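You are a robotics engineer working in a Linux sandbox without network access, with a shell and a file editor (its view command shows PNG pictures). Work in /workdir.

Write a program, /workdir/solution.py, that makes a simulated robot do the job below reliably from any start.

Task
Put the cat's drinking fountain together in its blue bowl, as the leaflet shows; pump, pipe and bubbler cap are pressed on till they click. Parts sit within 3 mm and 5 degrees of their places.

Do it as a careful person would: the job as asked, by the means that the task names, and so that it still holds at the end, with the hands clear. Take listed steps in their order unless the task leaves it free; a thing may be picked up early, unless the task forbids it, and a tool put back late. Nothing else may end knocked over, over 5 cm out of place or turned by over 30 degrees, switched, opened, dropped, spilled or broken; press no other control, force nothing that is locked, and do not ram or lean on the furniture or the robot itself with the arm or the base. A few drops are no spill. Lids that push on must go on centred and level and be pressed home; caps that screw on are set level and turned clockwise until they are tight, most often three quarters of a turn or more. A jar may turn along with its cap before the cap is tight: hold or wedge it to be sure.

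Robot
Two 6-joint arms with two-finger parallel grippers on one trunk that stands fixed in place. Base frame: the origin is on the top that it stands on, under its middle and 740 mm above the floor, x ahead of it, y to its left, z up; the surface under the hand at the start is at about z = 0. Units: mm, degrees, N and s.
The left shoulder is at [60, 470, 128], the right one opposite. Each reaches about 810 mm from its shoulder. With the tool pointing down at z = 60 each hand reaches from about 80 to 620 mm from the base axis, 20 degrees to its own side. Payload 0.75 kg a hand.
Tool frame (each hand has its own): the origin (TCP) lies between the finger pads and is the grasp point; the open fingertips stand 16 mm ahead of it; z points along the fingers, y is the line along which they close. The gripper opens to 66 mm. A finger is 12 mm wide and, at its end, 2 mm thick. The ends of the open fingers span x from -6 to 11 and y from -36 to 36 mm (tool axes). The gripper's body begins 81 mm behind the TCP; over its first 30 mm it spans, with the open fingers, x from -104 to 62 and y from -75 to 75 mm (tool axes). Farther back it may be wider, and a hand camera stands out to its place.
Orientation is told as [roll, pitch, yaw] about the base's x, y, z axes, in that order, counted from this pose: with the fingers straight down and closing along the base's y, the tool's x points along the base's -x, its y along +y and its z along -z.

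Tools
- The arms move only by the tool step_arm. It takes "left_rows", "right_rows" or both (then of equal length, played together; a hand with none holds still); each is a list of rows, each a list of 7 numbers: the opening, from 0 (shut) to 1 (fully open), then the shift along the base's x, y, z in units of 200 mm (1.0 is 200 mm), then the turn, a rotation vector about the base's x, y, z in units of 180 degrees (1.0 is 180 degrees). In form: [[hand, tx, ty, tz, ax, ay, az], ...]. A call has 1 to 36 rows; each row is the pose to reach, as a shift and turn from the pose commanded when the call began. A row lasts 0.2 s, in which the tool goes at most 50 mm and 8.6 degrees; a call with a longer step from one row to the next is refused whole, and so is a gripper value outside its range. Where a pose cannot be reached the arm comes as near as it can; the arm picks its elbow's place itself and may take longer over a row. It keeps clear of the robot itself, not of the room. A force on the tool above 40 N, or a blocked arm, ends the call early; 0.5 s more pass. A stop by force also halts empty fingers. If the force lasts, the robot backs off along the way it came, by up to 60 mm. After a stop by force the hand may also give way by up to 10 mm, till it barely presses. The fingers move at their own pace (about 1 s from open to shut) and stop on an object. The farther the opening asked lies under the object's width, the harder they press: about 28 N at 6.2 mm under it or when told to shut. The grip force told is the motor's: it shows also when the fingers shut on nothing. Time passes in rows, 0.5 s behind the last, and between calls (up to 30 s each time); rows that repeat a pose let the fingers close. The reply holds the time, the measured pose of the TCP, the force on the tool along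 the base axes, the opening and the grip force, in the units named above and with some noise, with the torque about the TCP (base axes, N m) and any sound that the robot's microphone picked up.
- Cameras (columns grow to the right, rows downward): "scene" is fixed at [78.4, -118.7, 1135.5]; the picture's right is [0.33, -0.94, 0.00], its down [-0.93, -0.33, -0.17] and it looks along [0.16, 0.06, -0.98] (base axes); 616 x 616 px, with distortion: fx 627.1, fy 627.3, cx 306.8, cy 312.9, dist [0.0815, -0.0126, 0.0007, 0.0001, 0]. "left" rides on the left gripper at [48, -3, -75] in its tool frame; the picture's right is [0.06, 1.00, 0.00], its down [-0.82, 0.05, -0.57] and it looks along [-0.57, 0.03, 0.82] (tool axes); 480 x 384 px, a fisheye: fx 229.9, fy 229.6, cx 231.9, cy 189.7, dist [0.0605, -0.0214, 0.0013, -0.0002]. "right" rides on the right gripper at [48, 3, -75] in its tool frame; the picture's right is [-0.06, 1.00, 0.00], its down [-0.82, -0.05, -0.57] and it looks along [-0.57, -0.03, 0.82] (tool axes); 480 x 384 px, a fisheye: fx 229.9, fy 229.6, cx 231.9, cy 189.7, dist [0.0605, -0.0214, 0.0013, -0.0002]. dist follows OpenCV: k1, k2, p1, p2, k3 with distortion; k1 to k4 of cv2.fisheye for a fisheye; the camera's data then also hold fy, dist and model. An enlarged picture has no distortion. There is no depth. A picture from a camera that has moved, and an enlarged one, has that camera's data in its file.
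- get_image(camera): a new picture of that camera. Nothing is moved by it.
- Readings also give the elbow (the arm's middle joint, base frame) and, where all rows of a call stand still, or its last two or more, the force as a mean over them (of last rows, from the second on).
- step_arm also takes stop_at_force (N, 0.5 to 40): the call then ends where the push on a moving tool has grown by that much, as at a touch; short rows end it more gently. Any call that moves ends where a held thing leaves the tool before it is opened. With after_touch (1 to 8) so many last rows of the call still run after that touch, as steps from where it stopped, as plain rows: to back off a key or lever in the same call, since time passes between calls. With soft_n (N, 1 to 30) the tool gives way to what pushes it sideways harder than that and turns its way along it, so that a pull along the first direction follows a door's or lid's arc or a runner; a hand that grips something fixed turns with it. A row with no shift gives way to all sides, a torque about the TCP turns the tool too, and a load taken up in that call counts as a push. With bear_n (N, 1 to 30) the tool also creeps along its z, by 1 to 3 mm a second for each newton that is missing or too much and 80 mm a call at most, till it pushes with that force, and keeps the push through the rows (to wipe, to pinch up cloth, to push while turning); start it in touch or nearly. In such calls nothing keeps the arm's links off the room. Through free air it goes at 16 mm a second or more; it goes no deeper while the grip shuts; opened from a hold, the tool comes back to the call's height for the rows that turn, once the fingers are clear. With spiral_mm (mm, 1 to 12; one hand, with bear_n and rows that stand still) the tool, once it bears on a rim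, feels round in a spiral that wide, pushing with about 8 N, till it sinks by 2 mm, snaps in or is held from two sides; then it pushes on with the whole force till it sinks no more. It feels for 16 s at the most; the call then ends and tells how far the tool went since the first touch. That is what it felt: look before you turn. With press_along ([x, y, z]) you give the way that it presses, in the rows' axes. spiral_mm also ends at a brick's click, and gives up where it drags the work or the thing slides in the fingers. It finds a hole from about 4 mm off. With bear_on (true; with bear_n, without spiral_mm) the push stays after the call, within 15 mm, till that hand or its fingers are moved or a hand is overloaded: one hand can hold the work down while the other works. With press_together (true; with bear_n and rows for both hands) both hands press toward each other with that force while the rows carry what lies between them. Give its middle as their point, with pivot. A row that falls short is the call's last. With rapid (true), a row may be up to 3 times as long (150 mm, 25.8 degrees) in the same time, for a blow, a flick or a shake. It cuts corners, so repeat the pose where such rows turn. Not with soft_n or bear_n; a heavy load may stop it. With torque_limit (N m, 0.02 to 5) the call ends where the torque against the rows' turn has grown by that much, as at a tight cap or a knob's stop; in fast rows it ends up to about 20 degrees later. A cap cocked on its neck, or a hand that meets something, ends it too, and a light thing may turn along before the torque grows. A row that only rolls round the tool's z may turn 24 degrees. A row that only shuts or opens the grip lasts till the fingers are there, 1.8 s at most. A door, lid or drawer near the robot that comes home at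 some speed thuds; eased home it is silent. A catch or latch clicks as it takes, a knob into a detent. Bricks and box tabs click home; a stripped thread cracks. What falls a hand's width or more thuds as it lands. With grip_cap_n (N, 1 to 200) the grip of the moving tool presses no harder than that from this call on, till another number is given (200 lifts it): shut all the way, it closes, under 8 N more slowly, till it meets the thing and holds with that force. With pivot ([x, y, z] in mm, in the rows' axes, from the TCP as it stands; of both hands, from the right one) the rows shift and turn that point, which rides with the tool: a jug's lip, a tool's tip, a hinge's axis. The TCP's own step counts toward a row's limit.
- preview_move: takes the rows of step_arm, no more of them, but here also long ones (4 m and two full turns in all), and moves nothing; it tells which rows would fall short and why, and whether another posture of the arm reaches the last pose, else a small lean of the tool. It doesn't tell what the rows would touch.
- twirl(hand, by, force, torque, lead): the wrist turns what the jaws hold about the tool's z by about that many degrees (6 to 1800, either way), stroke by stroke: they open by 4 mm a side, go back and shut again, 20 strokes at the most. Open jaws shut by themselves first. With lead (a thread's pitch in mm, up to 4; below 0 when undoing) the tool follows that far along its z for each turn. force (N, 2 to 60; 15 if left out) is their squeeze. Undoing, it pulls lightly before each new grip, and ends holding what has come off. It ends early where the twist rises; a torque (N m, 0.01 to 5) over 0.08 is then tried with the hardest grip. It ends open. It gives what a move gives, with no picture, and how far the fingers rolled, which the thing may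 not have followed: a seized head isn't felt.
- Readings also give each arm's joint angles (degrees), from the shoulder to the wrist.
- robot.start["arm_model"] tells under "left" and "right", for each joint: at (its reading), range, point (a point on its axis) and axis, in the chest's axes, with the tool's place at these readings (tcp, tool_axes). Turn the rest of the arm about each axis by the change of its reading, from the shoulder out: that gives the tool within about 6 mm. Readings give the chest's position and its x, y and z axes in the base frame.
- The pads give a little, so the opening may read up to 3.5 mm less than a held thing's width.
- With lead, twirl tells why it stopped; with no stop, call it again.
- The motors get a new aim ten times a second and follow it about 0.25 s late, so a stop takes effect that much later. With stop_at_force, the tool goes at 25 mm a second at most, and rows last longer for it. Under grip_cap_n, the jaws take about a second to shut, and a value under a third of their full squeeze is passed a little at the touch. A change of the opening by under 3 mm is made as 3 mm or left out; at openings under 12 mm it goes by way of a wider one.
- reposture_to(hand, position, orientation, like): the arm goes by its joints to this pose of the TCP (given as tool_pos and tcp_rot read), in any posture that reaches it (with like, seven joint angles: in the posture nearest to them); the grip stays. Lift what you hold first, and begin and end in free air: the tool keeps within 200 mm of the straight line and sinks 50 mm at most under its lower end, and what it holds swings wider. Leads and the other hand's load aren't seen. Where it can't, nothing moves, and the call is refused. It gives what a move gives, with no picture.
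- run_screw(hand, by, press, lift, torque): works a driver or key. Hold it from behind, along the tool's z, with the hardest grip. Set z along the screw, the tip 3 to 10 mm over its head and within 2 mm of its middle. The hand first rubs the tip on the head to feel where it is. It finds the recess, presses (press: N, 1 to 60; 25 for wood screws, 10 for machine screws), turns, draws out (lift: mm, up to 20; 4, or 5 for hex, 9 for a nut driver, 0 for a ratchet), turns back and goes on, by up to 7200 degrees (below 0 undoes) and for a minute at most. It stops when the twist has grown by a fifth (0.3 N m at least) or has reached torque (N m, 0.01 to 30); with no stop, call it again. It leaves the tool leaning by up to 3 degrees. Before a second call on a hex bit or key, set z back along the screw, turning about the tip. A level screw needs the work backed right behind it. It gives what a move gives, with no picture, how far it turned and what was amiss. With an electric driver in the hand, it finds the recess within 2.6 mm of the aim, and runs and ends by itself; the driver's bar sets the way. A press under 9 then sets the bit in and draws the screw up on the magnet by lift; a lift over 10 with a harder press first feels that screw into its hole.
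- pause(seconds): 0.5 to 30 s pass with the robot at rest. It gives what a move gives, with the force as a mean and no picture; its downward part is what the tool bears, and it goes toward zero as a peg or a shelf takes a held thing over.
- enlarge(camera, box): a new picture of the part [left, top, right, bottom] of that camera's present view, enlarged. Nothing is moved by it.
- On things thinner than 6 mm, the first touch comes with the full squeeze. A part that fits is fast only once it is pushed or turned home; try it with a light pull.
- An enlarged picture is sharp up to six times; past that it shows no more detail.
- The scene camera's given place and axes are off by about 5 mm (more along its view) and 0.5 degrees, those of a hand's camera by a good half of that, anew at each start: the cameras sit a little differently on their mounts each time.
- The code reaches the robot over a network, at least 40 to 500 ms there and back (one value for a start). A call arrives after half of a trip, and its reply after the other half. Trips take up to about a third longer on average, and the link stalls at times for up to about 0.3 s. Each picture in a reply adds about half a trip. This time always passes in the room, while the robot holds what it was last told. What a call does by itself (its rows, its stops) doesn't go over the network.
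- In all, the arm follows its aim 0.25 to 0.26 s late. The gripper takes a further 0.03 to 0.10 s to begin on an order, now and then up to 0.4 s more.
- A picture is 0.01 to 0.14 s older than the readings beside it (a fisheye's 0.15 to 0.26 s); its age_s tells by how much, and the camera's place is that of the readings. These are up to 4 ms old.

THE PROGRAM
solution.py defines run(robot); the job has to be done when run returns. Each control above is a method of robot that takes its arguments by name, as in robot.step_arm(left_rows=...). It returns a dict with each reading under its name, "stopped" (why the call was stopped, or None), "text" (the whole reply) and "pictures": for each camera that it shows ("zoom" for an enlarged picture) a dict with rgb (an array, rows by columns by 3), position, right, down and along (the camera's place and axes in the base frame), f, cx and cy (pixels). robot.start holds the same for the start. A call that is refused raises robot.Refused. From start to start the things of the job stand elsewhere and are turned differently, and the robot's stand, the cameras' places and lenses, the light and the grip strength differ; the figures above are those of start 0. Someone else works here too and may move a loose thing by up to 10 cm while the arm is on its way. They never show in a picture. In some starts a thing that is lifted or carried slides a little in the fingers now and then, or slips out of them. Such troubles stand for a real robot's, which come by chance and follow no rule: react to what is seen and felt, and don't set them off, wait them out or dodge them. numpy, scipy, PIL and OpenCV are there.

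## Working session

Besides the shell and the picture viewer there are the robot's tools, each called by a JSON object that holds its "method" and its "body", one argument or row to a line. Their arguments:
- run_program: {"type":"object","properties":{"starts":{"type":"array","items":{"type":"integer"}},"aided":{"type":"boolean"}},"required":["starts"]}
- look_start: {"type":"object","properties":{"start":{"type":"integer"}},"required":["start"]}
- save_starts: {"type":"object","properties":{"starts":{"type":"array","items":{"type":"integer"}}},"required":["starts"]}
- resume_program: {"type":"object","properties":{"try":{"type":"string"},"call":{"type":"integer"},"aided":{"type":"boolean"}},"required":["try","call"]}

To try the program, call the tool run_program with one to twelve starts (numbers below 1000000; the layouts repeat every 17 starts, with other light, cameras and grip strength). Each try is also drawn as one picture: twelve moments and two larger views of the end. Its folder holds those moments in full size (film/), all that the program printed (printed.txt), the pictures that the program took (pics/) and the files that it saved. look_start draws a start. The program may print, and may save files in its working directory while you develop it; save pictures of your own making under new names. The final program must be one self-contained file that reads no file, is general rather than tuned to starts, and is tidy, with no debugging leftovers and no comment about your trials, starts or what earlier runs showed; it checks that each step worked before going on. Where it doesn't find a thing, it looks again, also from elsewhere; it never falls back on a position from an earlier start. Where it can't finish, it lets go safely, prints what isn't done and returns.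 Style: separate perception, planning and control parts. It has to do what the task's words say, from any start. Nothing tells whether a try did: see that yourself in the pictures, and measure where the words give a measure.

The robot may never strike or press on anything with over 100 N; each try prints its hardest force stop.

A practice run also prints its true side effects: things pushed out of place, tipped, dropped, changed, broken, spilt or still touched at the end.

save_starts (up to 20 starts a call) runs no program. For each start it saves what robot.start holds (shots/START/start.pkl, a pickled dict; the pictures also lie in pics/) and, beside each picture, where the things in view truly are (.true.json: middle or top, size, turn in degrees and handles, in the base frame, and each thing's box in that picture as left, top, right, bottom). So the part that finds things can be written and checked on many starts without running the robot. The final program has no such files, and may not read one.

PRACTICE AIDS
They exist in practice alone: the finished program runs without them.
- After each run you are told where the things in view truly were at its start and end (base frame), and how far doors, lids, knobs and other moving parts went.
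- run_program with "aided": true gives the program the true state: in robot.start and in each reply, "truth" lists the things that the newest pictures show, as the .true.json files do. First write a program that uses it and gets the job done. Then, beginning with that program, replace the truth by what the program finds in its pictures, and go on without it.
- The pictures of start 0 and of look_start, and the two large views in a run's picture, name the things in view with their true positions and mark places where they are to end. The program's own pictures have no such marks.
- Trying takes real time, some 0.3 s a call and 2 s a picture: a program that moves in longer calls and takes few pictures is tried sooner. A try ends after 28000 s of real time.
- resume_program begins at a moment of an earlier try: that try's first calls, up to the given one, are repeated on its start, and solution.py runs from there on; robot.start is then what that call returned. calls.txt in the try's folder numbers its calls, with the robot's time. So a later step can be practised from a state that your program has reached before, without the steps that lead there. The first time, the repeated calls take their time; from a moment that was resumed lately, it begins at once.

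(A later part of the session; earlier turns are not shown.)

```bash
cd /workdir && cat src/h_plan.py
```

```text
# ======================================================================================
# Planning: room for the arm, grasps and routes.
# ======================================================================================

def block_points(corners, spacing):
    """Points on the faces of a block, from its 2 x 2 x 2 corners."""
    corners = np.array(corners, float).reshape(2, 2, 2, 3)
    lengths = [np.linalg.norm(np.diff(corners, axis=axis), axis=3).max() for axis in range(3)]
    steps = np.array(list(product(*(np.linspace(0, 1, int(length / spacing) + 2) for length in lengths))))
    steps = steps[(steps % 1 == 0).any(1)]
    return np.einsum("ni,nj,nk,ijkc->nc", *(np.stack([1 - t, t], 1) for t in steps.T), corners)


def finger_points(lower, upper, spacing):
    """Points on a piece of finger between two (x range, y range, z) sections."""
    return block_points([(x, y, z) for xs, ys, z in (lower, upper) for x in xs for y in ys], spacing)


class Hull:
    """Points on the gripper, in the tool's frame, each with the room that it must be given."""

    FINGER = np.vstack([finger_points(((-3.5, 8.5), (0, 2), 16), ((-10, 12), (2, 8), -2), 3.5),
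                        finger_points(((-10, 12), (2, 8), -2), ((-25, 24), (6, 25), -40), 6),
                        finger_points(((-25, 27), (6, 29), -40), ((-33, 27), (7, 38), -81), 7)])
    BODY = np.vstack([block_points(list(product(*ranges)), 16) for ranges in (
        ((-38, 38), (-75, 75), (-115, -81)),
        ((36, 62), (-16, 16), (-95, -64)),
        ((-104, -38), (-25, 25), (-115, -81)),
        ((-130, -50), (-25, 25), (-160, -115)))])

    def __init__(self, gap, load=None, caution=1.0):
        self.points = np.vstack([*Fingers(gap).both(self.FINGER), self.BODY])
        self.room = caution * np.interp(-self.points[:, 2], [-16, 0, 40, 81], [0.5, 2, 5, 9])
        if load is not None:
            rims = np.vstack([circle(r, z, int(8 + r / 2)) for r, z in SHAPES[load.kind].start])
            self.points = np.vstack([self.points, apply(load.pose, rims)])
            self.room = np.r_[self.room, np.zeros(len(rims))]


WALL_Y = 615.0


def column_distance(points, centre, radius, height):
    return np.maximum(np.hypot(points[:, 0] - centre[0], points[:, 1] - centre[1]) - radius, points[:, 2] - height)


def leaflet_distance(points, place):
    """Distance to the wedge that the leaflet fills; its origin is the middle of its front edge."""
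    x, y, z = apply(inverse(place), points).T
    lean = np.radians(LEAFLET_LEAN)
    beyond = np.stack([z * np.sin(lean) - x * np.cos(lean), np.abs(y) - LEAFLET_WIDTH / 2,
                       z - LEAFLET_HEIGHT, x - LEAFLET_DEPTH])
    return np.where(beyond.max(0) > 0, np.linalg.norm(np.maximum(beyond, 0), axis=0), beyond.max(0))


class Space:
    """Tells how much room an arm has in a posture."""

    AMPLE = 30.0

    def __init__(self, world, side, ignore=None):
        self.world, self.side, self.link = world, side, world.links[side]
        self.bodies = [(shape, thing.pose @ place) for thing in world.things if thing is not ignore
                       for shape, place in thing.model.bodies]
        self.columns = fixed_columns(world)

    def clearance(self, points, room, skim):
        above = np.where(skim & (points[:, 2] > room), np.inf, points[:, 2])
        distance = np.minimum(above, WALL_Y - np.abs(points[:, 1]))
        for column in self.columns:
            distance = np.minimum(distance, column_distance(points, *column))
        if self.world.leaflet is not None:
            distance = np.minimum(distance, leaflet_distance(points, self.world.leaflet) - np.clip(room, 2, 8))
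        least = min(self.AMPLE, (distance - room).min())
        for shape, place in self.bodies:
            local = apply(inverse(place), points)
            near = column_distance(local, (0, 0), shape.radius, shape.height) - room < least
            if near.any():
                least = min(least, (shape.distance(local[near]) - room[near]).min())
        return least

    def room(self, q, hull, skim=False):
        """The least room to spare; with skim, the table counts only where it would be touched."""
        tool, joints, _ = self.link.frames(q)
        bend = joints[0] + (rot_z(q[0]) @ rot_y(q[1]))[:, 2] * self.link.upper
        spine = np.vstack([bend, np.linspace(joints[2], joints[3], 8), apply(tool, np.outer([-165, -135], UP))])
        return self.clearance(np.vstack([apply(tool, hull.points), spine]),
                              np.r_[hull.room, [48.0] * len(spine)], skim)

    def strain(self, q):
        """A cost for a stretched or once blocked arm, a straight wrist and joints near their stops; inf beyond."""
        if q is None:
            return np.inf
        margins = np.minimum(q - self.link.limits[:, 0], self.link.limits[:, 1] - q)
        margins = np.r_[margins, (q[2] - UPPER_ARM_BEND - 10) / 2, q[4] - 12]
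        blocked = any(np.abs(q - posture).max() < 12 for posture in self.world.blocked[self.side])
        return np.inf if margins.min() < 4 else (np.maximum(0, 1 - margins / 22) ** 2).sum() * 6 + 20 * blocked

    def cost(self, tool, hull, heights):
        """What speaks against taking the tool straight through these heights over a pose."""
        postures = [self.link.solve(shifted(tool, UP * height)) for height in heights]
        strain = max(self.strain(q) for q in postures)
        if strain == np.inf or np.abs(postures[-1] - postures[0]).max() > 90:
            return np.inf
        least = np.inf
        for q in postures:
            least = min(least, self.room(q, hull, skim=True))
            if least < 0:
                return np.inf
        return strain + 3 * max(0, 1 - least / 8) ** 2

    def route(self, start, goal, hull):
        """Postures that lead from start to goal with room to spare, or with the most that is found."""
        def raised(q, height):
            higher = self.link.solve(shifted(self.link.forward(q), UP * height))
            near = self.strain(higher) < np.inf and np.abs(higher - q).max() < 90
            return higher if near else q - [0, height / 8, 0, 0, 0, 0]

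        def folded(q):
            return np.array([q[0], min(q[1], -20), 85, q[3] / 2, np.clip(q[4], 30, 100), q[5]])

        routes = [[start, goal]]
        for height in (50, 110, 180, 260):
            first, last = raised(start, height), raised(goal, height)
            routes += [[start, first, goal], [start, last, goal], [start, first, last, goal]]
        routes.append([start, raised(start, 60), folded(start), folded(goal), raised(goal, 60), goal])
        ends = self.room(start, hull), self.room(goal, hull)
        best, best_lack = None, np.inf
        for route in routes:
            path = spaced(route, self.link, 20, 8)
            steps = np.arange(len(path))
            needed = np.minimum(np.minimum(ends[0] + 3 * steps, ends[1] + 3 * steps[::-1]) - 1, 22)
            lack = -np.inf
            for q, need in zip(path, needed):
                room = self.room(q, hull)
                lack = max(lack, need - room + 3 * max(0, min(*ends, 10) - 1 - room))
                if lack >= best_lack:
                    break
            if lack < best_lack:
                best, best_lack = route, lack
            if best_lack <= 0:
                break
        return best


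def spaced(route, link, shift, turn):
    """Postures along a route, so close that the tool's steps keep within the shift and the turn."""
    path = [route[0]]
    for a, b in zip(route, route[1:]):
        speeds = np.abs([link.jacobian(q) @ (b - a) for q in np.linspace(a, b, 5)])
        count = max(np.linalg.norm(speeds[:, :3], axis=1).max() / shift,
                    np.linalg.norm(speeds[:, 3:], axis=1).max() / turn)
        path += list(np.linspace(a, b, int(count) + 2)[1:])
    return path


class Hold:
    """How a part is taken: the fingertips' height on it and its width there.

    A soft part is only pinched a little, to keep it round, and is pushed down with the fingers at the tamp opening.
    """

    def __init__(self, height, width, pinch=None, tamp=None):
        self.height, self.width, self.pinch, self.tamp, self.soft = height, width, pinch, tamp, pinch is not None
        self.opening, self.release = min(FULL_OPENING, width + min(16, width / 2)), min(FULL_OPENING, width + 8)


HOLDS = {"pump": Hold(16, 44), "sleeve": Hold(11, 59, 2.2, 50), "pipe": Hold(72, 18), "tray": Hold(12, 30),
         "pod": Hold(8.5, 40), "dish": Hold(7, 32), "ring": Hold(2.8, 32, 1.4, 23), "cup": Hold(11.5, 58),
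         "cap": Hold(7, 32)}
HOVER = 55.0
CAUTIONS = (1.0, 0.6, 0.25, 0.05)  # shares of the usual room round the gripper, to be tried in turn


class Grasp:
    """A part, an arm, the tool's pose in the part's frame, and the part's poses where it is taken and left."""

    def __init__(self, thing, side, grip, source, target, cost):
        self.thing, self.side, self.grip = thing, side, grip
        self.source, self.target, self.cost = source, target, cost


def grip_pose(kind, angle):
    """The tool in a standing part's frame, leaning by the angle, with its lowest corner at the hold's height."""
    lean = np.radians(abs(angle))
    height = HOLDS[kind].height + 2 * np.cos(lean) + 6 * np.sin(lean)
    return pose(UP * height, tool_rotation(0, angle)) @ inverse(PINCH_POINT)


def lying_grip_pose(kind, angle, height, roll):
    """The tool in a lying part's frame, at an angle to its axis and rolled about it, just clear of the table."""
    lean, hold = np.radians(abs(abs(angle) - 90)), HOLDS[kind]
    room = hold.width / 2 - 2 - 6 * np.sin(lean) - (hold.opening / 2 + 2) * np.sin(np.radians(abs(roll)))
    return pose(UP * height, tool_rotation(roll, angle)) @ pose([-2.5, 0, min(7.0, room / np.cos(lean)) - FINGERTIP])


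def grips(kind, source, target):
    """Poses of the tool in the part's frame that may suit both its poses, each with its cost, the cheapest first."""
    height = HOLDS[kind].height
    if not is_lying(source):
        options = [(grip_pose(kind, lean), (lean / 18) ** 2) for lean in range(-36, 43, 6)]
    elif not is_lying(target):
        options = [(lying_grip_pose(kind, angle, height, 0), cost)
                   for angle, cost in ((-63, 0), (-55, 0.3), (-70, 0.8), (-47, 1.5), (-75, 2))]
    else:
        places = height, SHAPES[kind].height - height
        options = [(lying_grip_pose(kind, end * (90 + lean), place, roll), abs(lean) / 18 + abs(roll) / 4)
                   for lean, end, place, roll in product(range(-54, 55, 9), (1, -1), places, range(-12, 13, 6))]
    return sorted(options, key=lambda option: option[1])


def spins_for(place, spacing):
    """The turns of a part about its own axis to choose from; a lying part has its x straight up or down."""
    if is_lying(place):
        return bearing(place[2, :2]) + np.array([0, 180])
    return np.arange(0, 360, spacing)


def best_pose(space, places, grip, hull, heights, spacing=15):
    """Of the part's possible poses, with all their spins, the one that suits the grip best."""
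    options = []
    for place in places:
        for spin in spins_for(place, spacing):
            part = spun(place, spin)
            q = space.link.solve(part @ grip)
            if space.strain(q) < np.inf:
                options.append((space.strain(q) + (q[3] / 90) ** 2 + 0.3 * (q[5] / 120) ** 2, part))
    best = (np.inf, None)
    for awkward, part in sorted(options, key=lambda option: option[0]):
        if awkward >= best[0]:
            break
        q = space.link.solve(part @ grip)
        cost = space.cost(part @ grip, hull, heights) - space.strain(q) + awkward
        if cost < best[0]:
            best = (cost, part)
    return best


def plan_grasp(world, thing, targets, rise, caution=1.0, ignore=None):
    """The best way to bring a part to one of the targets, which it enters from the rise above."""
    wide, narrow = Hull(HOLDS[thing.kind].opening, caution=caution), Hull(HOLDS[thing.kind].release)
    best = None
    for (grip, cost), side in product(grips(thing.kind, thing.pose, targets[0]), SIDES):
        if best and cost >= best.cost:
            break
        space = Space(world, side, ignore or thing)
        taking, source = best_pose(space, [thing.pose], grip, wide, (0, 20, HOVER))
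        if best and cost + taking >= best.cost or source is None:
            continue
        leaving, target = best_pose(space, targets, grip, narrow, (0, rise / 2, rise + 25))
        if target is not None and (best is None or cost + taking + leaving < best.cost):
            best = Grasp(thing, side, grip, source, target, cost + taking + leaving)
    return best


def resting_places(world, thing, standing):
    """Poses for a part on free patches of the table, roomy and near ones first; a lying part points to a shoulder."""
    here = thing.corners.mean(0) * [1, 1, 0]
    spots = np.array([here, *product(range(200, 480, 45), range(-360, 361, 45), [0])])
    space, options = Space(world, SIDES[0], thing), []
    for spot in spots:
        shoulder = min((link.shoulder for link in world.links.values()), key=lambda at: np.linalg.norm(at - spot))
        stance = pose() if standing else lying(thing.kind, bearing(shoulder - spot))
        place = shifted(stance, spot - thing.model.corners(stance).mean(0) * [1, 1, 0])
        corners = thing.model.corners(place) + UP
        room = space.clearance(np.vstack([corners, (corners + spot + UP) / 2]), np.zeros(2 * len(corners)), skim=True)
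        if room > 4:
            options.append((np.linalg.norm(spot - here) + 30 * max(0, 28 - room), place))
    return [place for _, place in sorted(options, key=lambda option: option[0])]


def plan_detour(world, thing, targets, rise, caution):
    """A way to put a part down elsewhere, so that it can then be brought to one of the targets."""
    def leads_on(place):
        onward = plan_grasp(world, Thing(thing.kind, place), targets, rise, ignore=thing)
        return onward and onward.cost < 4

    for standing in [False] * is_lying(thing.pose) + [True]:
        places = list(islice(filter(leads_on, resting_places(world, thing, standing)[:30]), 5))
        grasp = places and plan_grasp(world, thing, places, 20, caution)
        if grasp:
            return grasp
    return None


def plan_fetch(world, things, targets, rise):
    """The best grasp on one of like things, with less room if need be, and whether it leads right to a target."""
    for caution in CAUTIONS:
        grasps = [plan_grasp(world, thing, targets, rise, caution) for thing in things]
        if any(grasps):
            return min(filter(None, grasps), key=lambda grasp: grasp.cost), True
        detour = plan_detour(world, things[0], targets, rise, caution)
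        if detour:
            return detour, False
    return None, False


def viewpoint(world, side, point, distance, slant):
    """A pose of the tool with room round it, from which its camera sees the point at about that slant."""
    space, hull = Space(world, side), Hull(FULL_OPENING)
    best = (np.inf, None)
    for turn, lean, farther in product((0, 25, -25, 50, -50, 80, -80), (0, -9, 9, -18, 18), (0, 70)):
        cost = (turn / 60) ** 2 + (lean / 10) ** 2 + farther / 25
        if cost < best[0]:
            rotation = tool_rotation(bearing(point - space.link.shoulder) + turn, slant + lean - SIGHT_ANGLE)
            tool = pose(point, rotation) @ pose(-CAMERA_PLACE - rot_y(-SIGHT_ANGLE)[:, 2] * (distance + farther))
            q = space.link.solve(tool)
            cost += space.strain(q)
            if cost < best[0] and space.room(q, hull) > 20:
                best = (cost, tool)
    return best[1]
```

```bash
cd /workdir && cat src/m_job.py
```

```text
# ======================================================================================
# The job: one part after the other, each taken, put in, and checked.
# ======================================================================================

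class Step:
    """A part's height in the bowl, how far it slides in to get there, and how far of that it must be pressed."""

    def __init__(self, kind, height, rise, pressed=0):
        self.kind, self.height, self.rise, self.pressed, self.clicks = kind, height, rise, pressed, pressed > 0

    def whereabouts(self, seat):
        """Groups of poses, each with its deviations, of a part let go over its seat: on its way, cocked, or fallen."""
        radius = min(SHAPES[self.kind].radius, 30)
        yield [(shifted(seat, UP), [0.6, 0.6, 2.5, 1, 1, 3]),
               (shifted(seat, UP * self.rise / 2), [0.8, 0.8, self.rise / 3, 2, 2, 3]),
               (shifted(seat, UP * self.rise), [4, 4, 4, 9, 9, 3])]
        yield [(shifted(seat, UP * max(0, self.rise - 0.7 * radius * np.sin(np.radians(tilt))))
                @ pose(rotation=rot_vec(axis)), [3, 3, 3, 6, 6, 3])
               for tilt, count in ((14, 6), (28, 10)) for axis in circle(tilt, 0, count)]
        floor = max(height for height in FLOORS if height <= self.height)
        yield [(pose(spot), [9, 9, 3, 5, 5, 3]) for spot in circle(46, floor, 12)]


FLOORS = (8, 53, 78)  # the heights of the bowl's, the tray's and the dish's floor
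STEPS = (Step("pump", 8, 6, 2), Step("sleeve", 14, 28), Step("pipe", 42, 14, 2), Step("tray", 50, 82),
         Step("pod", 53, 6), Step("pod", 53, 6), Step("pod", 53, 6), Step("dish", 75, 57), Step("ring", 95, 37),
         Step("cup", 105, 27), Step("cap", 122, 10, 6.5))
ATTEMPTS = 8


class GiveUp(Exception):
    """The job cannot be finished."""


class Job:
    """Carries out the steps, and starts a step afresh from what is seen whenever it goes wrong."""

    def __init__(self, robot):
        self.robot, chest = robot, np.array(robot.start["chest position"])
        self.world = World({side: Linkage(robot.start["arm_model"][side], chest) for side in SIDES})
        self.sounds = Counter()
        self.arms = {side: Arm(robot, side, self.world, self.sounds) for side in SIDES}
        self.scout = Scout(self.world, self.arms, ["bowl"] + [step.kind for step in STEPS])
        self.fountain = self.scout.fountain
        self.pockets = list(POCKET_PLACES)
        self.steps = list(STEPS)
        self.taken = None  # the part last taken up, as it stood
        self.delivery = None  # the arm and the seat, while a part is in the fountain and not yet found home

    @property
    def clicks(self):
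        """How many joints have been heard to take since the last part was found clicked home."""
        return self.sounds["snap"] + self.sounds["click"]

    @property
    def clicked(self):
        """Whether those are more than have been heard to come apart."""
        return self.clicks > self.sounds["pop"]

    def seats(self, step):
        """The poses in the fountain where the step's part may go."""
        return [pose(place + UP * step.height) for place in (self.pockets if step.kind == "pod" else [0])]

    def provide(self, kind, spot=None):
        """The known loose things of a kind, after a search if there are none."""
        if not self.scout.known(kind):
            self.scout.search(kind, spot)
        if not self.scout.known(kind):
            raise GiveUp(f"the {kind} is nowhere to be seen")
        return self.scout.known(kind)

    def lose(self, thing, reason):
        self.world.remove(thing)
        raise Mishap(f"the {thing.kind} {reason}", thing.pose[:3, 3])

    # ---- Taking a part up and setting it down ----

    def fetch(self, step, spot):
        """Takes up a part for the step, so that it can be put in. Returns the arm."""
        targets = [self.fountain.pose @ seat for seat in self.seats(step)]
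        for _ in range(3):
            grasp, direct = plan_fetch(self.world, self.provide(step.kind, spot), targets, step.rise)
            if grasp is None:
                break
            arm = self.lift(self.take(grasp), step)
            if direct:
                return arm
            self.set_down(arm, [grasp.target])
        raise GiveUp(f"the {step.kind} cannot be taken up as it lies")

    def take(self, grasp):
        """Closes the fingers on a part. Returns the arm."""
        arm, thing, hold = self.arms[grasp.side], grasp.thing, HOLDS[grasp.thing.kind]
        trace("=====", thing.kind, grasp.side, round(np.degrees(np.arctan2(grasp.grip[0, 2], -grasp.grip[2, 2]))), "%.1f" % grasp.cost, max(a.reply["time_s"] for a in self.arms.values()))  # dev
        grip = inverse(thing.pose) @ grasp.source @ grasp.grip
        self.scout.other(arm).park()
        hover = shifted(thing.pose @ grip, UP * HOVER)
        roomy = Space(self.world, arm.side, thing).room(arm.link.solve(hover), Hull(FULL_OPENING)) > 8
        arm.opening = FULL_OPENING if roomy else hold.opening
        arm.travel(hover)
        for height, enough, tolerance, moves in ((14, FOUND, ROUGH, 2), (0, GLIMPSED, PINCH, 5)):
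            if not self.scout.observe_again(arm.look(thing.corners), thing, enough):
                self.lose(thing, "is not where it was")
            arm.opening = hold.opening
            left = arm.steer(PINCH_POINT, shifted(thing.pose @ grip @ PINCH_POINT, UP * height), tolerance, moves)
            trace("at", height, left)  # dev
            if np.abs(left[:3]).max() > 4 + height / 4:
                self.world.blocked[arm.side].append(arm.q)
                self.lose(thing, "could not be reached")
        if hold.soft:
            arm.pinch(hold)
        else:
            arm.grip(0)
        trace("gap", arm.gap, arm.reply[arm.side + "_gripper_force"])  # dev
        if not 0.8 * hold.width < arm.gap < hold.width + 3:
            self.lose(thing, "is not between the fingers")
        self.world.remove(thing)
        place = inverse(arm.tool) @ thing.pose
        place[1, 3] -= apply(place, UP * hold.height)[1]
        arm.load, self.taken = Thing(thing.kind, place), thing
        return arm

    def lift(self, arm, step):
        """Lifts the held part clear of the table, or off the fountain, and checks that it came along."""
        foot = apply(arm.tool, arm.load.pose[:3, 3])
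        over_bowl = np.linalg.norm(foot[:2] - self.fountain.pose[:2, 3]) < SHAPES["bowl"].radius
        arm.rise(max(HOVER, over_bowl * (step.height + step.rise + 20 - foot[2])))
        self.check_hold(arm)
        return arm

    def check_hold(self, arm, view=None):
        """Measures the held part in the fingers; sets it down for a new grip if it can't be made out."""
        if not self.scout.check_load(arm, view or arm.look(apply(arm.tool, arm.load.corners))):
            self.set_down(arm)
            raise Mishap("the part could not be made out in the fingers")

    def choose_pose(self, arm, places, rise):
        """Of the places, the one that suits the held part best, turned about its axis to suit the arm."""
        space, grip, heights = Space(self.world, arm.side), inverse(arm.load.pose), (0, rise / 2, rise + 25)
        for caution in CAUTIONS[:3]:
            hull = Hull(HOLDS[arm.load.kind].release, caution=caution)
            place = best_pose(space, places, grip, hull, heights, spacing=15 if caution == 1 else 5)[1]
            if place is not None:
                return place
        return None

    def set_down(self, arm, places=()):
        """Leaves the held part on the table, at one of the places or else on any free patch."""
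        load, self.delivery = arm.load, None
        patches = resting_places(self.world, self.taken, standing=not is_lying(arm.tool @ load.pose))
        options = (self.choose_pose(arm, [place], 20) for place in chain(places, patches))
        place = next((place for place in options if place is not None), None)
        if place is None:
            raise Mishap(f"there is no room to set the {load.kind} down")
        arm.travel(shifted(place, UP * 35) @ inverse(load.pose))
        arm.steer(load.pose, shifted(place, UP * 7), ROUGH, moves=2)
        left = arm.steer(load.pose, place, PINCH * [3, 3, 1, 1, 1, 2], moves=3)
        trace("set down", left)  # dev
        load.pose = shifted(place, -left[:3] * [1, 1, 0])
        self.world.add_resting(load)
        arm.release()
        arm.rise(HOVER)
        if not self.scout.observe_again(arm.look(load.corners), load):
            self.lose(load, "did not stay where it was put")

    # ---- Putting a part in ----

    def sight(self, arm):
        """Measures the held part against its seat; the other hand looks where the part hides the bowl."""
        load, fountain = arm.load, self.fountain
        points = np.vstack([fountain.corners, apply(arm.tool, load.corners)])
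        wide = SHAPES[load.kind].radius > 60
        view = arm.look(apply(arm.tool, load.corners) if wide else points)
        axis = load.pose[:3, 2]
        self.check_hold(arm, view)
        if angle_between(axis, load.pose[:3, 2]) > 7:
            raise Mishap(f"the {load.kind} has turned in the fingers")
        if wide:
            view = self.scout.other(arm).look(points)
        if not self.scout.observe_again(view, fountain):
            self.lose(fountain, "is not where it was")
        if wide:
            self.scout.watch_load(view, arm)

    def insert(self, arm, step):
        """Carries the held part over its seat, lines it up, puts it in and lets go."""
        target = self.choose_pose(arm, [self.fountain.pose @ seat for seat in self.seats(step)], step.rise)
        if target is None:
            self.set_down(arm)
            raise Mishap(f"the {step.kind} cannot be put in as it is held")
        seat, watcher = inverse(self.fountain.pose) @ target, self.scout.other(arm)
        if SHAPES[step.kind].radius > 60:
            watcher.travel(viewpoint(self.world, watcher.side, apply(self.fountain.pose, UP * 100), 370, 55))
        else:
            watcher.park()
        arm.travel(shifted(target, UP * (step.rise + 30)) @ inverse(arm.load.pose))
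        self.delivery = arm, seat
        self.enter(arm, step)
        if step.clicks:
            self.press_home(arm)
        elif HOLDS[step.kind].soft:
            self.tamp(arm, step)
        else:
            if step.rise > 12:
                self.steer(arm.load.pose, 2, SLIDE)
            arm.bear(3, 1.6)
        if arm.load: trace("home", self.steer(arm.load.pose, 0, FINE, 0), arm.reply[arm.side + "_ft_force"], arm.gap)  # dev
        arm.release()
        arm.rise(step.rise + 25)

    def steer(self, frame, height, tolerance, moves=1):
        """Brings a frame on the delivering tool to a height over the seat. Returns what is left of the way."""
        arm, seat = self.delivery
        return arm.steer(frame, shifted(self.fountain.pose @ seat, UP * height), tolerance, moves)

    def shortfall(self, height):
        """How far the held part is from a height over its seat: three shifts and three turns."""
        arm, seat = self.delivery
        return difference(arm.tool @ arm.load.pose, shifted(self.fountain.pose @ seat, UP * height))

    def enter(self, arm, step):
        """Lines the held part up over its seat and starts it on its way in."""
        load, soft = arm.load, HOLDS[step.kind].soft
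        depth = step.rise - 10 if soft else max(step.rise - 8, step.pressed)

        self.sight(arm)
        for _ in range(3):
            self.steer(load.pose, step.rise + 9, FINE * [2, 2, 1.5, 1, 1, 1], 3)
            self.sight(arm)
            left = self.steer(load.pose, step.rise + 4, FINE, 7)  # dev
            trace("aligned", left)  # dev
            truth(arm, step.kind)  # dev
            self.steer(load.pose, step.rise + 4, FINE, 7)  # final
            self.steer(load.pose, depth, FINE)
            if soft:
                self.check_hold(arm)
            elif self.shortfall(depth)[2] > 3.5:
                self.steer(load.pose, depth, FINE)
            short = self.shortfall(depth)
            trace("entered", -short, arm.reply[arm.side + "_ft_force"], arm.gap)  # dev
            if short[2] < 4.5 and np.linalg.norm(short[:2]) < 3.2 and np.linalg.norm(short[3:5]) < 13:
                return
        if not soft:
            arm.bear(8, 1.0, spiral_mm=4)
            if self.shortfall(depth)[2] < 4.5:
                return
        arm.rise(30)
        self.set_down(arm)
        raise Mishap(f"the {step.kind} did not find its way in")

    def press_home(self, arm):
        """Presses harder and harder till the held part clicks, then eases off."""
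        for force in (7, 14, 19, 23, 27, 30):
            if not self.clicked and arm.reply[arm.side + "_ft_force"][2] < 30:
                arm.push(force)
                trace("pushed", force, dict(self.sounds), arm.reply[arm.side + "_ft_force"], arm.reply[arm.side + "_wrist_torque"], self.steer(arm.load.pose, 0, FINE, 0))  # dev
        arm.push(0)

    def tamp(self, arm, step):
        """Lets a soft part go once it is on its way, and follows it down with the fingertips as far as it goes."""
        hold, frame = HOLDS[step.kind], arm.load.pose
        top = SHAPES[step.kind].height - hold.height
        arm.release()
        self.steer(frame, step.rise + top, FINE * [2, 2, 1.5, 1, 1, 1], 2)
        arm.grip(hold.tamp)
        for height in (step.rise - 17, 1):
            left = self.steer(frame, top + height, SLIDE)
            trace("tamped", left, arm.gap, arm.reply[arm.side + "_ft_force"])  # dev
            if left[2] < -6:
                break

    def take_in_fountain(self, step, place):
        """Takes hold of the step's part where it stands in the fountain. Returns the arm."""
        thing = Thing(step.kind, self.fountain.pose @ place)
        self.world.add(thing, [2, 2, 2, 4, 4, 1])
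        try:
            seats = [self.fountain.pose @ seat for seat in self.seats(step)]
            grasps = (plan_grasp(self.world, thing, seats, step.rise, caution) for caution in CAUTIONS)
            grasp = next(filter(None, grasps), None)
            if grasp is None:
                raise GiveUp(f"the {step.kind} is not home and cannot be taken up again")
            return self.take(grasp)
        finally:
            if thing in self.world.things:
                self.world.remove(thing)

    def press_again(self, step, place):
        """Takes hold of a part that stands on its joint, and presses it home with all that is under it."""
        arm = self.take_in_fountain(step, place)
        self.delivery = arm, self.delivery[1]
        self.press_home(arm)
        arm.release()
        arm.rise(step.rise + 25)

    def inspect(self, arm, step, seat):
        """Looks at a seat from the side, if need be also from above. Returns the part's pose in the fountain, or None."""
        fountain, shape = self.fountain, SHAPES[step.kind]
        arm.opening = FULL_OPENING
        for slant in (26 if step.height < 60 else 42, 12):
            middle = apply(fountain.pose @ seat, UP * shape.height / 2)
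            arm.travel(viewpoint(self.world, arm.side, middle, 170 + shape.radius, slant))
            view = arm.look(np.vstack([fountain.corners, middle + UP * (step.rise + shape.height)]))
            fountain.model.bodies.append((shape, seat))
            seen = self.scout.observe_again(view, fountain)
            fountain.model.bodies.pop()
            if not (seen or self.scout.observe_again(view, fountain)):
                self.lose(fountain, "is not where it was")
            place = self.scout.locate(view, shape, step.whereabouts(seat))
            truth(arm, step.kind)  # dev
            if place is not None:
                return place
        return None

    def confirm(self, step):
        """Checks the part that was last left on the fountain, and presses it or puts it in anew till it is home."""
        for attempt in range(4):
            arm, seat = self.delivery
            place = self.inspect(arm, step, seat)
            if place is None:
                self.delivery = None
                raise Mishap(f"the {step.kind} is not at its place", self.fountain.pose[:3, 3])
            seated = (angle_between(place[:3, 2], UP) < 4.5
                      and np.linalg.norm(place[:3, 3] - seat[:3, 3]) < (5.0 if step.clicks else 2.8))
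            if seated and (not step.clicks or self.clicked or self.clicks and attempt >= 2):
                return self.record(step, place)
            print(f"The {step.kind} is not home yet.")
            if seated and attempt != 2:
                self.press_again(step, place)
            else:
                self.insert(self.lift(self.take_in_fountain(step, place), step), step)
        raise Mishap(f"the {step.kind} does not go home")

    def record(self, step, place):
        """Counts a part that is home as a piece of the fountain from now on."""
        seat, self.delivery = self.delivery[1], None
        if step.clicks:
            self.sounds.clear()
        if step.kind == "tray":
            self.fountain.pose = spun(self.fountain.pose, bearing(place[:3, 0]))
            self.world.doubt(self.fountain, [0, 0, 0, 0, 0, 2])
        if step.kind == "pod":
            self.pockets = [pocket for pocket in self.pockets if np.linalg.norm(pocket[:2] - seat[:2, 3]) > 10]
        self.fountain.model.bodies.append((SHAPES[step.kind], pose(seat[:3, 3])))
        self.scout.needed[step.kind] -= 1

    # ---- The whole job ----

    def fit(self, spot):
        """Does the next step, from wherever it has got to."""
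        step = self.steps[0]
        self.provide("bowl", spot)
        holder = next((arm for arm in self.arms.values() if arm.load), None)
        if holder or not self.delivery:
            self.insert(holder or self.fetch(step, spot), step)
        self.confirm(step)
        self.steps.pop(0)

    def survey(self, spot):
        self.stand_clear(spot)
        self.scout.search()

    def stand_clear(self, spot):
        """Leaves anything that is held on the table, and takes both hands away."""
        for arm in self.arms.values():
            if arm.load:
                self.set_down(arm)
            arm.park()

    def recover(self):
        """Gets the hands clear after a mishap."""
        for arm in self.arms.values():
            if not arm.load:
                arm.release()
            if arm.tool[2, 3] < 200:
                arm.rise(min(70, 205 - arm.tool[2, 3]))

    def persist(self, action):
        """Repeats an action till it passes without a mishap, telling it where the last one happened."""
        what = spot = None
        for _ in range(ATTEMPTS):
            try:
                if what:
                    print(f"Looking again: {what}.")
                    self.recover()
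                return action(spot)
            except Mishap as mishap:
                trace("MISHAP", mishap.args)  # dev
                what, spot = mishap.args
            except (self.robot.Refused, np.linalg.LinAlgError, cv2.error) as error:
                trace("MISHAP", repr(error))  # dev
                what, spot = f"a picture could not be used ({error})", None
        raise GiveUp(what)

    def run(self):
        try:
            self.persist(self.survey)
            while self.steps:
                self.persist(self.fit)
            print("The fountain is put together.")
        except GiveUp as reason:
            print(f"Stopping: {reason}. Not done: {', '.join(step.kind for step in self.steps)}.")
        try:
            self.persist(self.stand_clear)
        except GiveUp as reason:
            print(f"The hands could not be taken clear: {reason}.")


def run(robot):
    Job(robot).run()
```

```bash
cd /workdir && cat src/a_geometry.py src/k_arm.py
```

```text
"""Puts the cat's drinking fountain together in its bowl, in the order of the leaflet."""
import re
from collections import Counter
from itertools import chain, islice, product

import cv2
import numpy as np
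from scipy import ndimage
from scipy.linalg import block_diag
from scipy.spatial.transform import Rotation

# ======================================================================================
# Geometry. Lengths are in mm, angles in degrees, poses are 4 x 4 matrices.
# ======================================================================================

UP = np.array([0.0, 0.0, 1.0])
TOOL_DOWN = np.diag([-1.0, 1.0, -1.0])


def unit(v):
    v = np.asarray(v, float)
    return v / (np.linalg.norm(v, axis=-1, keepdims=True) + 1e-12)


def rot_y(angle):
    c, s = np.cos(np.radians(angle)), np.sin(np.radians(angle))
    return np.array([[c, 0, s], [0, 1.0, 0], [-s, 0, c]])


def rot_z(angle):
    c, s = np.cos(np.radians(angle)), np.sin(np.radians(angle))
    return np.array([[c, -s, 0], [s, c, 0], [0, 0, 1.0]])


def rot_vec(vector):
    return Rotation.from_rotvec(vector, degrees=True).as_matrix()


def vec_of(rotation):
    return Rotation.from_matrix(rotation).as_rotvec(degrees=True)


def angle_between(a, b):
    return float(np.degrees(np.arccos(np.clip(unit(a) @ unit(b), -1, 1))))


def rot_between(a, b):
    """The shortest turn that takes direction a to direction b."""
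    return rot_vec(unit(np.cross(a, b) + [1e-12, 0, 0]) * angle_between(a, b))


def bearing(v):
    return float(np.degrees(np.arctan2(v[1], v[0])))


def pose(position=(0, 0, 0), rotation=np.eye(3)):
    matrix = np.eye(4)
    matrix[:3, :3], matrix[:3, 3] = rotation, position
    return matrix


def inverse(matrix):
    return pose(-matrix[:3, :3].T @ matrix[:3, 3], matrix[:3, :3].T)


def apply(matrix, points):
    return np.asarray(points, float) @ matrix[:3, :3].T + matrix[:3, 3]


def shifted(matrix, shift):
    return pose(matrix[:3, 3] + shift, matrix[:3, :3])


def spun(matrix, spin):
    """The pose turned about its own z."""
    return matrix @ pose(rotation=rot_z(spin))


def twist(six):
    """A small pose change from three shifts and a rotation vector."""
    return pose(six[:3], rot_vec(six[3:]))


def six_of(matrix):
    return np.r_[matrix[:3, 3], vec_of(matrix[:3, :3])]


def nudged(matrix, six):
    """The pose shifted and turned about its own origin, in the base's axes."""
    return pose(matrix[:3, 3] + six[:3], rot_vec(six[3:]) @ matrix[:3, :3])


def difference(target, matrix):
    """The shift and turn, in the base's axes, that nudge the pose to the target."""
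    return np.r_[target[:3, 3] - matrix[:3, 3], vec_of(target[:3, :3] @ matrix[:3, :3].T)]


def carried(lever):
    """Maps a body's small shift and turn at one point to those at the end of the lever."""
    matrix = np.eye(6)
    matrix[:3, 3:] = np.radians(np.cross(np.eye(3), lever)).T
    return matrix


def circle(radius, height, count, centre=(0, 0)):
    a = np.arange(count) * 2 * np.pi / count
    return np.stack([centre[0] + radius * np.cos(a), centre[1] + radius * np.sin(a),
                     np.full(count, float(height))], 1)


def tool_rotation(heading, lean):
    """Fingers down and leaning toward the heading; the hand camera looks that way too."""
    return rot_z(heading) @ rot_y(-lean) @ TOOL_DOWN


# ======================================================================================
# Control: moving one arm precisely in spite of its soft joints, and taking its pictures.
# ======================================================================================

# Tolerances for steering: three shifts and three turns, in the base's axes.
ROUGH = np.array([1.5, 1.5, 2.0, 1.0, 1.0, 2.0])
PINCH = np.array([1.2, 1.2, 0.8, 1.5, 1.5, 3.0])
FINE = np.array([0.45, 0.45, 1.6, 1.2, 1.2, 6.0])
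SLIDE = np.array([0.5, 0.5, 2.0, 0.8, 0.8, 3.0])


class Mishap(Exception):
    """Something went otherwise than planned, and the step needs a fresh look: what, and where."""

    def __init__(self, what, spot=None):
        super().__init__(what, spot)


class Arm:
    """One arm with its gripper and camera.

    A joint sags under its load and sticks within a band of friction. Each move allows for both,
    so the arm keeps track of where each joint's aim stands in its band: the slack.
    """

    SAG = np.array([0.0, 1.68, 1.54, 4.0, 3.3, 0.0])
    BAND = np.array([0.22, 0.09, 0.45, 0.10, 0.08, 0.33])
    BAND_GROWTH = np.array([0.0, 0.93, 0.0, 2.0, 2.5, 0.0])
    SCATTER = np.array([0.13, 0.20, 0.28, 0.12, 0.17, 0.20])
    SOFTNESS = np.array([0.22, 0.22, 0.22, 0.54, 0.47, 0.54])  # degrees for a newton metre
    MOST_ROWS = 36

    def __init__(self, robot, side, world, sounds):
        self.robot, self.side, self.world, self.sounds = robot, side, world, sounds
        self.link, self.load = world.links[side], None
        self.q, self.slack, self.opening = None, np.zeros(6), FULL_OPENING
        self.read(robot.start)
        view = View(robot.start["pictures"][side])
        self.given_mount = view.pose = inverse(self.link.forward(self.q)) @ view.pose
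        self.lens = view
        fingers = fit_model([view], Fingers(self.gap), pose(), [2.5, 2.5, 2.5, 0.01, 0.01, 0.01], tries=300)
        self.mount = inverse(fingers.pose) @ self.given_mount

    def read(self, reply):
        key = self.side + "_"
        tool = pose(reply[key + "tool_pos"],
                    Rotation.from_euler("xyz", reply[key + "tcp_rot"], degrees=True).as_matrix() @ TOOL_DOWN)
        q = np.delete(reply[key + "joint angles"], 2) * self.link.sense
        slopes = self.link.jacobian(q)
        q = q + np.linalg.solve(slopes.T @ slopes + 0.02 * np.eye(6), slopes.T @ difference(tool, self.link.forward(q)))
        if self.q is not None:
            self.world.moved(self.side, q - self.q)
        self.q, self.gap, self.reply = q, reply[key + "finger_gap"], reply

    @property
    def tool(self):
        return self.world.tool(self.side, self.q)

    def band(self, q):
        return self.BAND + self.BAND_GROWTH * np.abs(self.link.loads(q))

    def aim(self, q, slack):
        return self.link.forward(q - self.SAG * self.link.loads(q) + slack)

    def send(self, changes, **options):
        """Plays rows of shifts and turns from the present aim, and tells whether they ran to their end."""
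        rows = [[float(self.opening / FULL_OPENING), *map(float, change / [200, 200, 200, 180, 180, 180])]
                for change in changes]
        try:
            reply = self.robot.step_arm(**{self.side + "_rows": rows}, **options)
        except self.robot.Refused as refusal:
            raise Mishap(f"a move was refused ({refusal})") from refusal
        self.read(reply)
        self.sounds.update(re.findall(r"[a-z]+", str(reply.get("heard") or "")))
        if reply["stopped"] or reply.get("heard"): trace("   !!", self.side, reply["stopped"], reply.get("heard"), self.gap)  # dev
        if reply["stopped"]:
            self.slack = np.zeros(6)
        if self.load and ("left the tool" in str(reply["stopped"]) or self.gap < 0.7 * HOLDS[self.load.kind].width):
            self.drop_load()
        return not reply["stopped"]

    def drop_load(self):
        kind, self.load = self.load.kind, None
        raise Mishap(f"the {kind} left the fingers", self.tool[:3, 3])

    def follow(self, route, shift=34, turn=7):
        """Takes the joints along a route of postures, easing into the last; joints at rest are relaxed."""
        path = spaced([self.q, *route], self.link, shift, turn)
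        if np.linalg.norm(self.link.jacobian(path[-1]) @ (path[-1] - path[-2])) > 10:
            path[-1:] = [path[-2] + (path[-1] - path[-2]) * share for share in (0.6, 0.9, 1.0)]
        ways = np.sign(np.diff(path, axis=0).round(6))
        aims = [self.aim(self.q, self.slack)] + [self.aim(q, way * self.band(q)) for q, way in zip(path[1:], ways)]
        index = 1
        while index < len(aims):
            step = difference(aims[index], aims[index - 1])
            if np.linalg.norm(step[:3]) > 48 or np.linalg.norm(step[3:]) > 8.3:
                aims.insert(index, nudged(aims[index - 1], step / 2))
            else:
                index += 1
        before = self.q
        for first in range(1, len(aims), self.MOST_ROWS):
            if not self.send([difference(aim, aims[first - 1]) for aim in aims[first:first + self.MOST_ROWS]]):
                return False
        band = self.band(self.q)
        slack = np.clip(ways[-1] * band + path[-1] - self.q, -band, band)
        self.slack = np.where((self.q - before) * ways[-1] > 1.0, ways[-1] * band, slack)
        return True

    def travel(self, tool):
        """Takes the tool to a pose by a route with room to spare, cutting no corners."""
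        goal = None if tool is None else self.world.joints(self.side, tool)
        if goal is None:
            raise Mishap("a pose is out of reach")
        if not self.load and self.opening < self.gap - 4:
            self.grip(self.opening)
        hull = Hull(self.gap, self.load) if self.load else Hull(max(self.gap, self.opening))
        route = Space(self.world, self.side).route(self.q, goal, hull)
        for posture in route[1:]:
            ran = self.follow([posture])
            trace("travel", self.side, len(route), difference(self.link.forward(posture), self.link.forward(self.q)))  # dev
            if not ran or np.linalg.norm(difference(self.link.forward(posture), self.link.forward(self.q))[:3]) > 16:
                self.world.blocked[self.side].append(posture)
                raise Mishap("the arm was held up on its way")

    def park(self):
        sign = np.sign(self.link.shoulder[1])
        tool = pose([300, 450 * sign, 280], tool_rotation(-10 * sign, 10))
        if np.linalg.norm(self.tool[:3, 3] - tool[:3, 3]) > 40:
            self.travel(tool)

    def rise(self, height):
        """Lifts the tool straight up."""
        self.steer(pose(), shifted(self.tool, UP * height), SLIDE, moves=1)

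    def steer(self, frame, target, tolerance, moves=4):
        """Brings a frame that rides on the tool to a target, to within six tolerances if it can.

        Every joint that moves adds some scatter, so each move uses only the joints that are worth it.
        A move that falls far short has met something, and is the last. Returns what is left of the way.
        """
        for move in range(moves):
            now = self.tool @ frame
            way = difference(target, now) / tolerance
            if np.abs(way).max() <= 1 or move and np.linalg.norm((way * tolerance)[:3]) > 9:
                break
            slopes = carried(now[:3, 3] - self.tool[:3, 3]) @ self.link.jacobian(self.q) / tolerance[:, None]
            best, change = way @ way, None
            for used in map(np.array, product((False, True), repeat=6)):
                step = np.zeros(6)
                step[used] = np.linalg.solve(slopes[:, used].T @ slopes[:, used] + 0.02 * np.eye(used.sum()),
                                             slopes[:, used].T @ way)
                cost = ((way - slopes @ step) ** 2).sum() + ((slopes * self.SCATTER * used) ** 2).sum() * 0.7
                if cost < best - 1e-6:
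                    best, change = cost, step
            if change is None:
                break
            if not self.follow(self.straight(frame, change), shift=14, turn=4):
                break
        return difference(target, self.tool @ frame)

    def straight(self, frame, change):
        """Postures that keep the frame on the straight line along which a change of the joints starts."""
        start, used = self.tool @ frame, change != 0
        way = carried(start[:3, 3] - self.tool[:3, 3]) @ self.link.jacobian(self.q) @ change
        if np.abs(change).max() < 2:
            return [self.q + change]
        q, route, weights = self.q.copy(), [], np.array([1, 1, 1, 1.5, 1.5, 1.5])
        for share in np.linspace(0, 1, int(np.linalg.norm(way[:3]) / 14) + 2)[1:]:
            for _ in range(3):
                tool = self.world.tool(self.side, q)
                now = tool @ frame
                slopes = (carried(now[:3, 3] - tool[:3, 3]) @ self.link.jacobian(q))[:, used] * weights[:, None]
                q[used] += np.linalg.solve(slopes.T @ slopes + 0.05 * np.eye(used.sum()),
                                           slopes.T @ (difference(nudged(start, way * share), now) * weights))
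            route.append(q.copy())
        return route

    def grip(self, opening):
        """Moves the fingers and waits for them."""
        self.opening = opening
        if not self.send(np.zeros((3, 6))):
            self.send(np.zeros((3, 6)))

    def pinch(self, hold):
        """Closes on a soft part just far enough to feel it. The fingers make no short steps, so each try opens them."""
        for share in (1.0, 1.4, 1.8):
            if share > 1:
                self.grip(hold.width + 4)
            self.grip(hold.width - share * hold.pinch)
            trace("pinch", self.opening, self.gap, self.reply[self.side + "_gripper_force"])  # dev
            if self.reply[self.side + "_gripper_force"] >= 1.0:
                break

    def release(self):
        """Opens the fingers a little way."""
        self.load = None
        self.grip(min(FULL_OPENING, self.gap + 9))

    def bear(self, force, seconds, **options):
        """Presses straight down with the force."""
        self.send(np.zeros((int(seconds / 0.2), 6)), bear_n=force, press_along=[0, 0, -1], **options)
        self.slack = self.band(self.q) * np.sign(np.linalg.lstsq(self.link.jacobian(self.q), -np.eye(6)[2],
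                                                                 rcond=None)[0].round(2))

    def push(self, force):
        """Presses the held part down along its axis and no other way: each joint's aim leads as far as it gives."""
        slopes = carried(self.tool[:3, :3] @ self.load.pose[:3, 3]) @ self.link.jacobian(self.q)
        torques = -force * np.degrees(slopes[2]) / 1000
        slack = self.SOFTNESS * torques + self.band(self.q) * np.tanh(torques / 0.5)
        aims = [self.aim(self.q, self.slack + (slack - self.slack) * share) for share in (0, 0.3, 0.6, 0.9, 1, 1, 1)]
        before = self.q
        if self.send([difference(aim, aims[0]) for aim in aims[1:]]):
            self.slack = slack + before - self.q

    def look(self, points=None):
        """A picture from the hand's camera; enlarged round the points, if any are given."""
        if points is None:
            picture = self.robot.get_image(camera=self.side)["pictures"][self.side]
        else:
            pixels = self.lens.pixels(apply(inverse(self.tool @ self.mount), points))
            low, high = np.maximum(pixels.min(0), 0), np.minimum(pixels.max(0), self.lens.size)
            half = np.clip((high - low).max() / 2 + 8, 45, 160)
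            middle = np.clip((low + high) / 2, half, self.lens.size - half)
            box = [int(value) for value in np.r_[middle - half, middle + half]]
            picture = self.robot.enlarge(camera=self.side, box=box)["pictures"]["zoom"]
        view = View(picture)
        camera = self.link.forward(self.q) @ self.given_mount
        view.side, view.q = self.side, self.q
        view.mount = self.mount @ pose(rotation=camera[:3, :3].T @ view.pose[:3, :3])
        self.world.place_view(view)
        Fingers(self.gap).blank(view, view.mount)
        return view
```

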